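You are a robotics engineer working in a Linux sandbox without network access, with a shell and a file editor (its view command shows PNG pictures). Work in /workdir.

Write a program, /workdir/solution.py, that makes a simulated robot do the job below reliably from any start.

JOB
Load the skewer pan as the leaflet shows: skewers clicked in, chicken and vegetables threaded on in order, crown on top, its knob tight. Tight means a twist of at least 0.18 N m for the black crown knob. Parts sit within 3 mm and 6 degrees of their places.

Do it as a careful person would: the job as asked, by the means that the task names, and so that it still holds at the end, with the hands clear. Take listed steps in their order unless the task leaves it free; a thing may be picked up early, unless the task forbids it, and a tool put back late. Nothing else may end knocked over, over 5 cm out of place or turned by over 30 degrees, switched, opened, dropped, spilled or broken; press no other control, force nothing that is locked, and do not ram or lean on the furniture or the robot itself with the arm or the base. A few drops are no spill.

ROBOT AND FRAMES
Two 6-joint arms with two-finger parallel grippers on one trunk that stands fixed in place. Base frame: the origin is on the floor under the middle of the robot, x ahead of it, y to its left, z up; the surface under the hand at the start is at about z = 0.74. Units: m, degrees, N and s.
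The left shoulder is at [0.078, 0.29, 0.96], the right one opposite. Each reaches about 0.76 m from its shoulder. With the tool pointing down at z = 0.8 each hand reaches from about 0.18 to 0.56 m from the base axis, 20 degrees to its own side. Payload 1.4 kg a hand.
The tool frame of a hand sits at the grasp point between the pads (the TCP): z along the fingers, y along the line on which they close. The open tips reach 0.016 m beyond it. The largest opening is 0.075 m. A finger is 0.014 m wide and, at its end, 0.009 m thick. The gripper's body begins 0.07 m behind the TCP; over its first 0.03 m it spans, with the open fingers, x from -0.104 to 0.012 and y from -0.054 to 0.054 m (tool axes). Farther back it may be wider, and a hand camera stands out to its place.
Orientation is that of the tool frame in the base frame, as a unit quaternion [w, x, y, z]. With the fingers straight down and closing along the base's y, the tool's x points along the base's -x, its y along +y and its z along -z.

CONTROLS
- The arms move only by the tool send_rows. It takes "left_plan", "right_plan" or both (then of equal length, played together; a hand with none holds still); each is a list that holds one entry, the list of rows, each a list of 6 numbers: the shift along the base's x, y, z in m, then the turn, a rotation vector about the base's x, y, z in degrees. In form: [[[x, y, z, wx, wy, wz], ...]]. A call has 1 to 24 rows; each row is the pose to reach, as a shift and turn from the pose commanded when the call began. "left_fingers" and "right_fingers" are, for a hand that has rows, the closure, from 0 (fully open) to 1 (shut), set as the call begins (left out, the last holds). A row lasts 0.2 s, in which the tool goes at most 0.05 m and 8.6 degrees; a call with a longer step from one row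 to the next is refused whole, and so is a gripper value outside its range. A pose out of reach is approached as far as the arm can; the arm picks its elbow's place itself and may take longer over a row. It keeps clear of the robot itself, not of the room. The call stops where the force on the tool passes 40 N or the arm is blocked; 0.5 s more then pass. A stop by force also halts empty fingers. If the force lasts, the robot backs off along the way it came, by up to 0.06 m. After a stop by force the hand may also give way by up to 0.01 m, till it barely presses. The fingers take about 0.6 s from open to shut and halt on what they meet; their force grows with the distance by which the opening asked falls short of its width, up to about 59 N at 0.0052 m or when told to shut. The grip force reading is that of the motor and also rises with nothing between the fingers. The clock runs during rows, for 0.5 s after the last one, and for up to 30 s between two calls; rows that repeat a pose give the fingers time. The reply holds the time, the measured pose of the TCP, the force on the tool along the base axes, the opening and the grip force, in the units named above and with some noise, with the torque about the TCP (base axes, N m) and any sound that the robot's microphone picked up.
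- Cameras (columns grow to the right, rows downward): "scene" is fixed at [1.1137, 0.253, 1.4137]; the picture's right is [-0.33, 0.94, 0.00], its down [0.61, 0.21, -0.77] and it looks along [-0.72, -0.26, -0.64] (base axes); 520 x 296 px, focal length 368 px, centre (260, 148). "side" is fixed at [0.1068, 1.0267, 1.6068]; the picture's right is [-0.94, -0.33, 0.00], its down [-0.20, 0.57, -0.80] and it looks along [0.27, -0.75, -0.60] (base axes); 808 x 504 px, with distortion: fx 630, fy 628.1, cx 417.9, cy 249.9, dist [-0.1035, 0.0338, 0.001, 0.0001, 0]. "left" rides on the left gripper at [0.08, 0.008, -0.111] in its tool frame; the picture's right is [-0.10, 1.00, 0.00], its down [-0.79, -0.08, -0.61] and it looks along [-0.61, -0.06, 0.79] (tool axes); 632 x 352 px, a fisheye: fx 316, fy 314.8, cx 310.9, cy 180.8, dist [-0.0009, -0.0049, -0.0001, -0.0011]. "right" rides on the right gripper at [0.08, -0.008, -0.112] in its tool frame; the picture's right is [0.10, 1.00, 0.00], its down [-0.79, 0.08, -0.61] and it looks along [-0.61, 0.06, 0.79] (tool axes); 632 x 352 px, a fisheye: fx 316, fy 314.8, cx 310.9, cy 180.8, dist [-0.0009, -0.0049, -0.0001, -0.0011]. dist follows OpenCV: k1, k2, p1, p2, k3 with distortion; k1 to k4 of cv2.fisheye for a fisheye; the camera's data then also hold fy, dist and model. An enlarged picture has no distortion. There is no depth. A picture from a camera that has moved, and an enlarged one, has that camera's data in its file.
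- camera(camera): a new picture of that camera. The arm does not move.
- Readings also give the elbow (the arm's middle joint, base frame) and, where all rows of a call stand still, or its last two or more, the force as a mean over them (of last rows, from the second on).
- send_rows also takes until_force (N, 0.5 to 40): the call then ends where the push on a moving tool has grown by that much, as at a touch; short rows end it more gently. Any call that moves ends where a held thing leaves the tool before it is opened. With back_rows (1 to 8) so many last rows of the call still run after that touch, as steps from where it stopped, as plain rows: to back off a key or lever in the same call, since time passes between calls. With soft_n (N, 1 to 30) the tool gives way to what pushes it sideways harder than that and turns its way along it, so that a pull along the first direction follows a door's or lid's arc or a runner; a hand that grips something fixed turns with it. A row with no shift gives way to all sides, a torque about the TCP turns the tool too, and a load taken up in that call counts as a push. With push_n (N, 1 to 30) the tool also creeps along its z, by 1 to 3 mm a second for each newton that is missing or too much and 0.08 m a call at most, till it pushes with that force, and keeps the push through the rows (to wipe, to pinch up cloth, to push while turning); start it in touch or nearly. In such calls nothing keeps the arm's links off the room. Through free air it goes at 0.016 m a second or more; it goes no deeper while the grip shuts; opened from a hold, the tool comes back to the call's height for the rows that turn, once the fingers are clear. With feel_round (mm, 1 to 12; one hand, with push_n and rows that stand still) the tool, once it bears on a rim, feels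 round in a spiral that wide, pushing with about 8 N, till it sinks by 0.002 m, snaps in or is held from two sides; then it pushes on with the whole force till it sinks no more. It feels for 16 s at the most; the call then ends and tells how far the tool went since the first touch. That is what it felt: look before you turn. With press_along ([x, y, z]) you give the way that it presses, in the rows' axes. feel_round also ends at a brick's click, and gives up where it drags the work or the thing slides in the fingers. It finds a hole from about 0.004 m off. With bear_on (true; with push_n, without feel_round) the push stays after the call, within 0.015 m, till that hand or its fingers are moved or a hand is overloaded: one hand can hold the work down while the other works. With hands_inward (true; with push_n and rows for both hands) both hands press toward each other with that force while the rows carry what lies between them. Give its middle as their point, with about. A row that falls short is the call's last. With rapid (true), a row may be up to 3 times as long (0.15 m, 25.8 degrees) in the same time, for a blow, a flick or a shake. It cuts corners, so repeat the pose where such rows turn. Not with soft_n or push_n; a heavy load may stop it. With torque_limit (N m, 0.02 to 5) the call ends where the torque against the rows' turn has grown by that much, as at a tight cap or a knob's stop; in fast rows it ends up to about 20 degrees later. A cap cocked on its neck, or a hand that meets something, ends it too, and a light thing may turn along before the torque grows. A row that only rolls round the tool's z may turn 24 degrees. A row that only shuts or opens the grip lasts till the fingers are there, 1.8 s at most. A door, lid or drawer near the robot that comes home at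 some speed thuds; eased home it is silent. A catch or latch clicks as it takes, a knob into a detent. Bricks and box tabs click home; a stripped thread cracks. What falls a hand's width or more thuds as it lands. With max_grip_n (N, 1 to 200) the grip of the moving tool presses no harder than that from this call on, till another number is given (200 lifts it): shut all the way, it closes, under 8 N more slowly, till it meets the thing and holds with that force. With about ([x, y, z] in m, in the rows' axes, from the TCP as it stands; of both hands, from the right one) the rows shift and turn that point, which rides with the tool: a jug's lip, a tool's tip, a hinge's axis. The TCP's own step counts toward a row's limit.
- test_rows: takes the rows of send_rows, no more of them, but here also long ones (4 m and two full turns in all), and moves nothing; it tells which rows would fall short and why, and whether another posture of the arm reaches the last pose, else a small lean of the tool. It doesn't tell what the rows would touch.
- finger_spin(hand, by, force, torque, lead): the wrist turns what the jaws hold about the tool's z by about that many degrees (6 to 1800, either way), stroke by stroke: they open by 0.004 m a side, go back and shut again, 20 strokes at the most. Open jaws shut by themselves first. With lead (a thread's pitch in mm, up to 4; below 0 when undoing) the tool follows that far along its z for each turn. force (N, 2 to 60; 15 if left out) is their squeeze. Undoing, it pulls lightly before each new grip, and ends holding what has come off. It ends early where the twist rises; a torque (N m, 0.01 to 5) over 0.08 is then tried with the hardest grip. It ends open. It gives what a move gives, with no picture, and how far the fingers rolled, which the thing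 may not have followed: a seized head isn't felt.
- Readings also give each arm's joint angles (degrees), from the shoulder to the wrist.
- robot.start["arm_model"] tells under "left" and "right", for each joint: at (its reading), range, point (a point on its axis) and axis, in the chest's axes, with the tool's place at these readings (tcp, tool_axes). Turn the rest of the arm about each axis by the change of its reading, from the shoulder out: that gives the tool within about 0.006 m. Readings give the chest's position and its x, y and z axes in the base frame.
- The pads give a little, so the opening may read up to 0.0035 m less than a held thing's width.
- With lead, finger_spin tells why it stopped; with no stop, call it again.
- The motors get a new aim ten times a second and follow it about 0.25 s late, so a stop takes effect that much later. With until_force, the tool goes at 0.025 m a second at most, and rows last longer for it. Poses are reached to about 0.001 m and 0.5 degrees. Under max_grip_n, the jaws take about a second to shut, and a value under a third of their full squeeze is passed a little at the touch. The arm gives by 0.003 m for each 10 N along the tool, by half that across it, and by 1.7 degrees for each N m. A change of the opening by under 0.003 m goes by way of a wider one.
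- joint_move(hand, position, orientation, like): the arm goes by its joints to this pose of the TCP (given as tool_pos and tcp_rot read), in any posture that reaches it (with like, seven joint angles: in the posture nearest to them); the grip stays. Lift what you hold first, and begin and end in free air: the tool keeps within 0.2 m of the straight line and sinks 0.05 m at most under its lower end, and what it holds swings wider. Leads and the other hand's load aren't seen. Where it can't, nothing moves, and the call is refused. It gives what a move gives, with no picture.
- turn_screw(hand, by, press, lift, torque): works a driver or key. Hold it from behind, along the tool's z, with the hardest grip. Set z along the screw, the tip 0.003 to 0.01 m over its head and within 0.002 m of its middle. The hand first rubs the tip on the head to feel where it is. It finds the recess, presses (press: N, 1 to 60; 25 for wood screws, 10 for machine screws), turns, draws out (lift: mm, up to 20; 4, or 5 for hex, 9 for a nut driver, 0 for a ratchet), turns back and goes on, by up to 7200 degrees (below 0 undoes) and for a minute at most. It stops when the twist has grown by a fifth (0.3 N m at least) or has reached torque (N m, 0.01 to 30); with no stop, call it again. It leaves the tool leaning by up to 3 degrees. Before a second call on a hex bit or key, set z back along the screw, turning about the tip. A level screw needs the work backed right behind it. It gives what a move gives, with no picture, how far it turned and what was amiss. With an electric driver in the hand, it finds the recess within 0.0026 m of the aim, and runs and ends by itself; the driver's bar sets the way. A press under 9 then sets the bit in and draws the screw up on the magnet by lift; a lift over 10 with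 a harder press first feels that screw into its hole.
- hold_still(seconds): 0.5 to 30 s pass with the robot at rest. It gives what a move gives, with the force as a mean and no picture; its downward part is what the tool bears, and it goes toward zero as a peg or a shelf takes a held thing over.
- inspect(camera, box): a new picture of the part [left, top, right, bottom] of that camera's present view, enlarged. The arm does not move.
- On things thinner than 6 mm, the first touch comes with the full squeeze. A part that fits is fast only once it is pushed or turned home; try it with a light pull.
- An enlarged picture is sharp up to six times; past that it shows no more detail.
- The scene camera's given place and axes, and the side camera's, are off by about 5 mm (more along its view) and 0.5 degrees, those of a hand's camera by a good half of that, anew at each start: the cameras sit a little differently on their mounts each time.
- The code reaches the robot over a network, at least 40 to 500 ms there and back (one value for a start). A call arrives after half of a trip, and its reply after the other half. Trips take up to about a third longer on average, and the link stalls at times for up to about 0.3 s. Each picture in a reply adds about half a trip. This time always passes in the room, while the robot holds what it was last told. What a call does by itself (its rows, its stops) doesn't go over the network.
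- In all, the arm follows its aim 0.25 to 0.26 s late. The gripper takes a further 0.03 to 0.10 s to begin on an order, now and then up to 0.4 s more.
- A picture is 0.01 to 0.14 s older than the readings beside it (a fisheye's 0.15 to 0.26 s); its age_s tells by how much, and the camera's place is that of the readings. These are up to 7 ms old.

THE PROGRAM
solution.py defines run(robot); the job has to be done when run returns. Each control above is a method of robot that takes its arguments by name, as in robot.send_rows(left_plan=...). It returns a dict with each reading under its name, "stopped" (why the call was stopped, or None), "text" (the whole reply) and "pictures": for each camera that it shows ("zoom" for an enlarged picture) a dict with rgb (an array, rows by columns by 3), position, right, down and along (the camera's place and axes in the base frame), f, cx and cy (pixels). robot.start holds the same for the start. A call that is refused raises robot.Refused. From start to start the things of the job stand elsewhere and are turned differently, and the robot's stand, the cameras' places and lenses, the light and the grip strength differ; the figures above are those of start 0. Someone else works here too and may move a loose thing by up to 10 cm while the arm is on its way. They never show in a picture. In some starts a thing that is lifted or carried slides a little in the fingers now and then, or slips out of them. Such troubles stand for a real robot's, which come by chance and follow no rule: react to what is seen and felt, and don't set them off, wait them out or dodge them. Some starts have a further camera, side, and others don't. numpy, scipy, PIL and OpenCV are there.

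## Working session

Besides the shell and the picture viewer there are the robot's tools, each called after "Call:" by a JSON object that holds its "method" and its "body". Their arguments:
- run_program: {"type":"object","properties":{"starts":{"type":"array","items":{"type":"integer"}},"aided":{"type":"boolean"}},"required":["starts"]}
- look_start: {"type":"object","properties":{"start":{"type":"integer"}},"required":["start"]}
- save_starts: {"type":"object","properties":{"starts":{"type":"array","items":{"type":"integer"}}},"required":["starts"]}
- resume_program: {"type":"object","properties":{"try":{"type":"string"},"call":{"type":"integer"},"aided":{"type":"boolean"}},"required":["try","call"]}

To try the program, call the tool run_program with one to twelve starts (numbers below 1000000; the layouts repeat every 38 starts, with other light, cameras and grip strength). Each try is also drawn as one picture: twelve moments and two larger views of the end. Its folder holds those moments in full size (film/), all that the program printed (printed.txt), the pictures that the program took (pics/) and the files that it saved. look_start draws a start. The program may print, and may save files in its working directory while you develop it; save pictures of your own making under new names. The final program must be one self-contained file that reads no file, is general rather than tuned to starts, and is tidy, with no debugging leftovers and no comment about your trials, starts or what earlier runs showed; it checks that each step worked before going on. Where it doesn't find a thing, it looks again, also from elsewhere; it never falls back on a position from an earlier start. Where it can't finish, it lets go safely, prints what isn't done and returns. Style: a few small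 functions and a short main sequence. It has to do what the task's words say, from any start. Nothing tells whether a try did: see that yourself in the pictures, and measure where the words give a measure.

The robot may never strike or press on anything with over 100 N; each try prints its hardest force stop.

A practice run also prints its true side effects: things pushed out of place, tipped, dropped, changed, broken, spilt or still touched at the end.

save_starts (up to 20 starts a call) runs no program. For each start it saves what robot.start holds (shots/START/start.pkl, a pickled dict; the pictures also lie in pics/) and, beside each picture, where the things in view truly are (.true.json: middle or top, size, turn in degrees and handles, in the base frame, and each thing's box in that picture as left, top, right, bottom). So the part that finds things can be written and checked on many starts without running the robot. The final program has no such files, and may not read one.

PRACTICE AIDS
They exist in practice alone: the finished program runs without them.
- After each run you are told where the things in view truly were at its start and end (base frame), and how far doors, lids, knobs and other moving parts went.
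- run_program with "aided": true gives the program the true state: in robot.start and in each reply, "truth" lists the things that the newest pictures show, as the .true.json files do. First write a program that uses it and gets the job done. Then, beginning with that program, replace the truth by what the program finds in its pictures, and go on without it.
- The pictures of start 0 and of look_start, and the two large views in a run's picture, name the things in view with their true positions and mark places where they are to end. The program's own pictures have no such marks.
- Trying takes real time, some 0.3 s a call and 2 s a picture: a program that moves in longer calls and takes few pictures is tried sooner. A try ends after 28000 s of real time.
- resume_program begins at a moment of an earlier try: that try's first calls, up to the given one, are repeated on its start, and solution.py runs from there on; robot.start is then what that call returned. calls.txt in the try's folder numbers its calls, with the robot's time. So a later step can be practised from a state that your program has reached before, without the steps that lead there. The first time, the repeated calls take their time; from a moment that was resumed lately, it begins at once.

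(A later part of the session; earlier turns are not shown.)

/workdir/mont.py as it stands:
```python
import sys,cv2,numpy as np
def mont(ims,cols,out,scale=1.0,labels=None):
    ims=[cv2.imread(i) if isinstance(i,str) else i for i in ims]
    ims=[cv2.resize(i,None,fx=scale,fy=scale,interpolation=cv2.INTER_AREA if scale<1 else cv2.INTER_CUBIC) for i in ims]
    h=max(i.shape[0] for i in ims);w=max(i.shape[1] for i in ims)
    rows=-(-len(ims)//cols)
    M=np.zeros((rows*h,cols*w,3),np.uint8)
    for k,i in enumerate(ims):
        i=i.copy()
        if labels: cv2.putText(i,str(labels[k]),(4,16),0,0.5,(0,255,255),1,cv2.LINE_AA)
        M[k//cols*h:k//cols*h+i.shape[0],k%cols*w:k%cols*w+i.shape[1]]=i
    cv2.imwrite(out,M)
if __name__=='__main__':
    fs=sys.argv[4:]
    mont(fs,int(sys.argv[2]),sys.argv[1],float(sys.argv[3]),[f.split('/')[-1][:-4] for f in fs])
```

```bash
cd /workdir; for f in $(grep -l "held thing left" runs/0[234]*/log.txt); do echo "== $f"; grep -B7 -A2 "SOUND.*held thing left" $f | grep -v "^  \[" | cut -c1-140; done
```

```text
== runs/026_start0/log.txt
  grasp t 611.5 err [-0.3  1.3 -3.8] [0.1 0.2 0.2] F [3.8, -2.1, -4.9] gap 0.062 []
  grasp t 613.6 err [ 1.2  0.4 -0.9] [ 0.0 -0.4  0.3] F [2.7, -0.9, -4.5] gap 0.062 []
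  lifted t 619.5 p [628.9  73.7 801.5] F [0.4, 0.1, -4.9] gap 0.0376 []
   SOUND 316 ['heard: thud', 'stopped in row 9 (left hand): the held thing left the tool; the commanded pose is now the measured one']
TROUBLE the left arm was stopped: stopped in row 9 (left hand): the held thing left the tool; the commanded pose is now the measured one
  peaks pan [([0.54, -0.14], 0.17), ([0.58, -0.15], 0.16)]
== runs/027_start0/log.txt
  knob [ 0.3 -3.4 -0.0] 30.601974660420957 pan -98.0 -97.67102699631862
stroke 22 t 712.5 q [15.2 43.6 57.1 75.3 97.2 58.0] aim-q [-0.8 -2.6  4.1 -0.9  0.1  1.6] T [0.17, -0.09, 0.11] F [12.7, 4.2, 2.5] gap 0.0 h
  knob [ 0.9 -3.6  0.2] 36.14283559817027 pan -98.0 -97.81178196492401
   SOUND 350 ['stopped in row 4 (right hand): the held thing left the tool; the commanded pose is now the measured one']
STOP the right arm was stopped: stopped in row 4 (right hand): the held thing left the tool; the commanded pose is now the measured one
stroke 23 t 726.6 q [ 19.6  45.5  53.8  75.4  83.8 -49.4] aim-q [0.0 0.0 0.0 0.0 0.0 0.0] T [0.02, -0.04, -0.09] F [-0.6, 1.3, 1.5] gap 0.0 
--
  knob [ 0.1 -3.9 -2.4] 44.386166402081834 pan -98.0 -97.97098919990039
stroke 39 t 1031.8 q [15.2 43.1 58.6 73.8 97.3 58.7] aim-q [-0.6 -2.5  3.6 -0.1  0.0  1.0] T [0.14, -0.06, 0.14] F [13.7, 3.7, 3.3] gap 0.00
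  knob [-1.9 -2.9 -1.7] 13.805381746901535 pan -98.0 -97.62748268586482
   SOUND 486 ['stopped in row 5 (right hand): the held thing left the tool; the commanded pose is now the measured one']
== runs/027_start2/log.txt
  knob [ 0.7 -1.9  1.3] 39.58976321921826 pan -106.0 -87.7634336347829
stroke 22 t 697.7 q [23.8 32.7 75.6 71.8 98.4 83.7] aim-q [-1.0 -2.7  3.4  0.1  1.8  6.2] T [0.1, -0.11, 0.9] F [10.8, 6.4, 1.8] gap 0.0312 
  knob [-0.6 -2.7 -0.4] 31.509036612851443 pan -108.0 -87.7634336347829
   SOUND 353 ['stopped in row 22 (right hand): the held thing left the tool; the commanded pose is now the measured one']
STOP the right arm was stopped: stopped in row 22 (right hand): the held thing left the tool; the commanded pose is now the measured one
stroke 23 t 718.9 q [23.5 33.9 73.5 61.0 96.7 31.8] aim-q [0.0 0.0 0.0 0.0 0.0 0.0] T [-0.15, 0.11, -0.07] F [0.8, 1.3, -0.3] gap 0.0 head -
== runs/028_start9/log.txt
  peaks pan [([0.52, -0.31], 0.2), ([0.52, -0.28], 0.17)]
  peaks pan [([0.54, -0.33], 0.4), ([0.51, -0.33], 0.33), ([0.49, -0.37], 0.22)]
  peaks pan [([0.54, -0.32], 0.3), ([0.57, -0.32], 0.29), ([0.52, -0.27], 0.27)]
TROUBLE Looking again, as the right hand has lost sight of the pan
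   SOUND 191 ['stopped in row 8 (right hand): the held thing left the tool; the commanded pose is now the measured one']
TROUBLE Looking again, as the right arm was stopped: stopped in row 8 (right hand): the held thing left the tool; the commanded pose is now 
Not done: crown, knob, tight
== runs/029_start1/log.txt
  peaks pan [([0.46, -0.07], 0.48), ([0.35, -0.08], 0.26), ([0.16, -0.09], 0.23)]
  peaks pan [([0.46, -0.07], 0.5), ([0.44, -0.07], 0.47), ([0.44, -0.02], 0.23)]
   SOUND 207 ['heard: thud', 'stopped in row 19 (right hand): the held thing left the tool; the commanded pose is now the measured one']
TROUBLE Looking again, as the right arm was stopped: stopped in row 19 (right hand): the held thing left the tool; the commanded pose is now
  peaks pan []
== runs/029_start4/log.txt
   SOUND 188 ["right hand out of reach, approached as far as the arm can: row 1 (row 1: the arm would meet the robot's body; short by 0.033 
  REACH [113.3 114.6 115.2 115.4 115.4] t 273.4 p [193.7 -27.1 808.0] F [5.8, 5.6, -2.1] gap 0.0725 ["right hand out of reach, approached as
  grasp t 273.4 err [12.7  4.3 44.4] [ 0.4 -0.6 -0.4] F [5.8, 5.6, -2.1] gap 0.0725 ["right hand out of reach, approached as far as the arm 
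   SOUND 189 ["right hand out of reach, approached as far as the arm can: row 2 (row 2: the arm would meet the robot's body; short by 0.011 
  REACH [113.4 114.6 115.3 115.5 115.5] t 274.5 p [192.5 -29.8 793.7] F [2.7, 3.1, 1.7] gap 0.0725 ["right hand out of reach, approached as 
  grasp t 274.5 err [11.5  1.7 30.2] [ 1.5 -1.3 -0.5] F [2.7, 3.1, 1.7] gap 0.0725 ["right hand out of reach, approached as far as the arm c
  grasp t 276.1 err [9.7 0.0 6.9] [ 0.9 -1.0 -0.4] F [-0.2, -0.2, 3.8] gap 0.0725 []
   SOUND 191 ['stopped in row 1 (right hand): the held thing left the tool; the commanded pose is now the measured one']
TROUBLE Looking again, as the right arm was stopped: stopped in row 1 (right hand): the held thing left the tool; the commanded pose is now 
   SOUND 195 ['right hand out of reach, approached as far as the arm can: row 2 (row 2: joint 4 at its end (1 is at the shoulder); short by 
--
STEP squash on skewer 2 381.3
plan squash [(-10, 7)]
   SOUND 315 ["right hand out of reach, approached as far as the arm can: row 2 (row 2: the arm would meet the robot's body; short by 0.007 
  REACH [113.1 115.6 116.8 117.2 117.2] t 448.5 p [185.4 -26.5 807.2] F [2.9, 0.5, 3.8] gap 0.0721 ["right hand out of reach, approached as 
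  grasp t 450.1 err [1.2 0.6 2.2] [ 0.5 -0.2 -0.1] F [2.5, -0.2, 4.1] gap 0.0721 []
  lifted t 454.7 p [181.6 -28.5 801.0] F [2.2, -0.8, -5.9] gap 0.0466 []
plan deliver [(-10, -91)]
   SOUND 319 ['stopped in row 4 (right hand): the held thing left the tool; the commanded pose is now the measured one']
TROUBLE Looking again, as the right arm was stopped: stopped in row 4 (right hand): the held thing left the tool; the commanded pose is now 
  peaks pan [([0.45, -0.17], 0.35), ([0.74, -0.32], 0.16), ([0.74, -0.24], 0.16)]
--
  REACH [116.4 117.3 117.3] t 624.4 p [270.7 -27.7 789.2] F [0.0, -1.3, 3.0] gap 0.0717 ["right hand out of reach, approached as far as the 
  grasp t 624.4 err [ 3.0  2.3 24.9] [ 0.2 -0.1 -0.0] F [0.0, -1.3, 3.0] gap 0.0717 ["right hand out of reach, approached as far as the arm 
  grasp t 626.7 err [ 9.6 11.2 10.3] [ 1.8 -1.4 -0.1] F [2.2, -1.2, 4.1] gap 0.0717 []
   SOUND 455 ['stopped in row 1 (right hand): the held thing left the tool; the commanded pose is now the measured one']
TROUBLE Looking again, as the right arm was stopped: stopped in row 1 (right hand): the held thing left the tool; the commanded pose is now 
  peaks pan [([0.47, -0.18], 0.21)]
== runs/029_start6/log.txt
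  grasp t 703.2 err [-0.2  1.3  8.3] [-0.0 -0.7  0.0] F [1.0, 0.1, 3.0] gap 0.0617 []
  grasp t 704.7 err [-2.9  1.8  4.3] [0.1 0.1 0.2] F [-14.9, 4.1, 2.0] gap 0.0617 []
  grasp t 706.3 err [-3.9  2.1  2.4] [0.1 0.3 0.4] F [-5.5, 2.1, 1.8] gap 0.0617 []
   SOUND 450 ['stopped in row 1 (left hand): the held thing left the tool; the commanded pose is now the measured one']
TROUBLE Looking again, as the left arm was stopped: stopped in row 1 (left hand): the held thing left the tool; the commanded pose is now th
  peaks pan [([0.52, -0.2], 0.51), ([0.47, -0.17], 0.17), ([0.51, -0.14], 0.17)]
== runs/029_start9/log.txt
  lifted t 1502.8 p [406.9 323.4 795.6] F [-0.4, -0.8, -5.5] gap 0.0423 []
plan courgette [(25, 46)]
  grasp t 1530.5 err [ 0.3 -1.2 -0.9] [-0.0 -0.2 -0.1] F [0.1, -1.3, 3.9] gap 0.068 []
   SOUND 904 ['stopped in row 5 (right hand): the held thing left the tool; the commanded pose is now the measured one']
TROUBLE Looking again, as the right arm was stopped: stopped in row 5 (right hand): the held thing left the tool; the commanded pose is now 
  peaks pan [([0.53, -0.31], 0.6), ([0.48, -0.34], 0.27)]
== runs/033_start19/log.txt
  grasp t 500.2 err [ 1.2  0.6 10.0] [ 0.0 -0.1 -0.1] F [1.0, 0.9, 4.2] gap 0.0677 []
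  grasp t 502.3 err [ 0.4 -0.5 -0.5] [-0.1  0.0 -0.1] F [1.4, 1.5, 5.3] gap 0.0673 []
  lifted t 505.8 p [321.4 161.5 807.1] F [-0.8, -0.2, -6.0] gap 0.0416 []
plan deliver [(19, -15)]
   SOUND 291 ['heard: thud, thud', 'stopped in row 8 (right hand): the held thing left the tool; the commanded pose is now the measured one'
TROUBLE Looking again, as the right arm was stopped: stopped in row 8 (right hand): the held thing left the tool; the commanded pose is now 
  peaks pan [([0.48, -0.13], 0.17)]
== runs/039_start9/log.txt
  drag t 234.7 err [3.6 0.3 0.2] [-0.7 -0.8 -2.2] F [12.2, 7.8, -4.0] gap 0.0096 []
  peaks pan [([0.59, -0.21], 0.26), ([0.61, -0.17], 0.24), ([0.57, -0.16], 0.21)]
  tow [-8.6 -3.7  0.0] -8.0 t 234.7 p [ 557.9 -121.6  761.9] F [12.2, 7.8, -4.0] gap 0.0096 []
  drag t 240.1 err [ 2.2 -2.1  5.2] [ 0.1  0.3 -4.7] F [8.3, 5.6, -2.2] gap 0.0076 []
  peaks pan [([0.59, -0.22], 0.25), ([0.61, -0.17], 0.24), ([0.6, -0.24], 0.19)]
  tow [0.0 0.0 0.0] -0.0 t 240.1 p [ 543.2 -137.6  766.9] F [8.3, 5.6, -2.2] gap 0.0076 []
   SOUND 111 ['stopped in row 6 (right hand): the held thing left the tool; the commanded pose is now the measured one']
the right arm was stopped: stopped in row 6 (right hand): the held thing left the tool; the commanded pose is now the measured one
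  peaks pan [([0.6, -0.22], 0.58), ([0.59, -0.28], 0.19), ([0.55, -0.14], 0.18)]
== runs/040_start17/log.txt
   SOUND 840 ['right hand out of reach, approached as far as the arm can: row 9 (row 9: joint 4 at its end (1 is at the shoulder); short by 
  REACH [85.9 81.3 80.0 78.6 77.2 75.9 74.5 73.1 71.7 70.9 70.5 70.4 70.4] t 1527.8 p [ 399.2 -200.1  999.3] F [-15.3, -5.0, -30.9] gap 0.03
  peaks pan [([0.46, -0.18], 0.3), ([0.5, -0.18], 0.3), ([0.42, -0.26], 0.28)]
   SOUND 842 ['right hand out of reach, approached as far as the arm can: row 16 (row 16: joint 4 at its end (1 is at the shoulder); short b
  REACH [70.4 73.1 73.4 73.6 73.8 74.1 74.3 74.5 74.8 75.0 75.2 75.5 75.7 75.9 76.2 76.4 76.6 76.8 76.8 76.9 76.9] t 1533.3 p [ 404.4 -356.5
  peaks pan [([0.44, -0.33], 0.28), ([0.41, -0.29], 0.24), ([0.39, -0.26], 0.24)]
  peaks pan [([0.37, -0.18], 0.3), ([0.4, -0.18], 0.28), ([0.41, -0.19], 0.28)]
   SOUND 846 ['stopped in row 3 (right hand): the held thing left the tool; the commanded pose is now the measured one']
TROUBLE Looking again, as the right arm was stopped: stopped in row 3 (right hand): the held thing left the tool; the commanded pose is now 
Not done: knob, tight
```

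```bash
cd /workdir; ls runs/033_start19/film | tr '\n' ' '; grep -E "TROUB|STEP|PARTS" runs/033_start19/log.txt | tail -14 | cut -c1-200; python mont.py pics/m.png 2 1.3 $(ls runs/033_start19/film/* | tail -2) $(ls runs/029_start1/film/* | tail -2)
```

```text
00_0s.png 01_51s.png 02_107s.png 03_168s.png 04_273s.png 05_389s.png 06_602s.png 07_839s.png 08_1039s.png 09_1217s.png 10_1505s.png 11_1702s.png STEP courgette on skewer 2 868.6
TROUBLE Looking again, as no courgette is found within reach
PARTS 9 ['boar 0.73 t0 [421.0 216.0]', 'bloc 0.75 t0 [327.0 -96.0]', 'crow 0.71 t0 14', 'knob 0.87 t0 [561.0  21.0]', 'squa 0.83 t1 3', 'chic 0.77 t1 7', 'squa 0.86 t1 3', 'carr 0.81 t22 10', 'carr 0.
STEP courgette on skewer 2 1007.0
TROUBLE Looking again, as no courgette is found within reach
PARTS 9 ['boar 0.73 t0 [421.0 216.0]', 'bloc 0.88 t0 [330.0 -93.0]', 'crow 0.82 t0 19', 'squa 0.90 t1 12', 'knob 0.76 t0 [566.0  19.0]', 'squa 0.78 t3 7', 'chic 0.82 t3 5', 'carr 0.77 t19 4', 'carr 0.
STEP courgette on skewer 2 1178.3
TROUBLE Looking again, as no courgette is found within reach
PARTS 9 ['boar 0.73 t0 [421.0 216.0]', 'squa 0.80 t5 20', 'bloc 0.86 t0 [332.0 -95.0]', 'knob 0.64 t0 [572.0  25.0]', 'crow 0.67 t0 18', 'carr 0.75 t18 3', 'carr 0.68 t23 16', 'squa 0.72 t3 10', 'chic
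STEP courgette on skewer 2 1408.7
TROUBLE Looking again, as no courgette is found within reach
PARTS 9 ['boar 0.73 t0 [421.0 216.0]', 'bloc 0.93 t0 [ 332.0 -100.0]', 'knob 0.73 t0 [565.0  18.0]', 'squa 0.89 t2 3', 'chic 0.75 t2 6', 'squa 0.80 t1 8', 'carr 0.80 t21 3', 'crow 0.70 t0 16', 'carr 0
STEP courgette on skewer 2 1665.8
TROUBLE Looking again, as no courgette is found within reach
```

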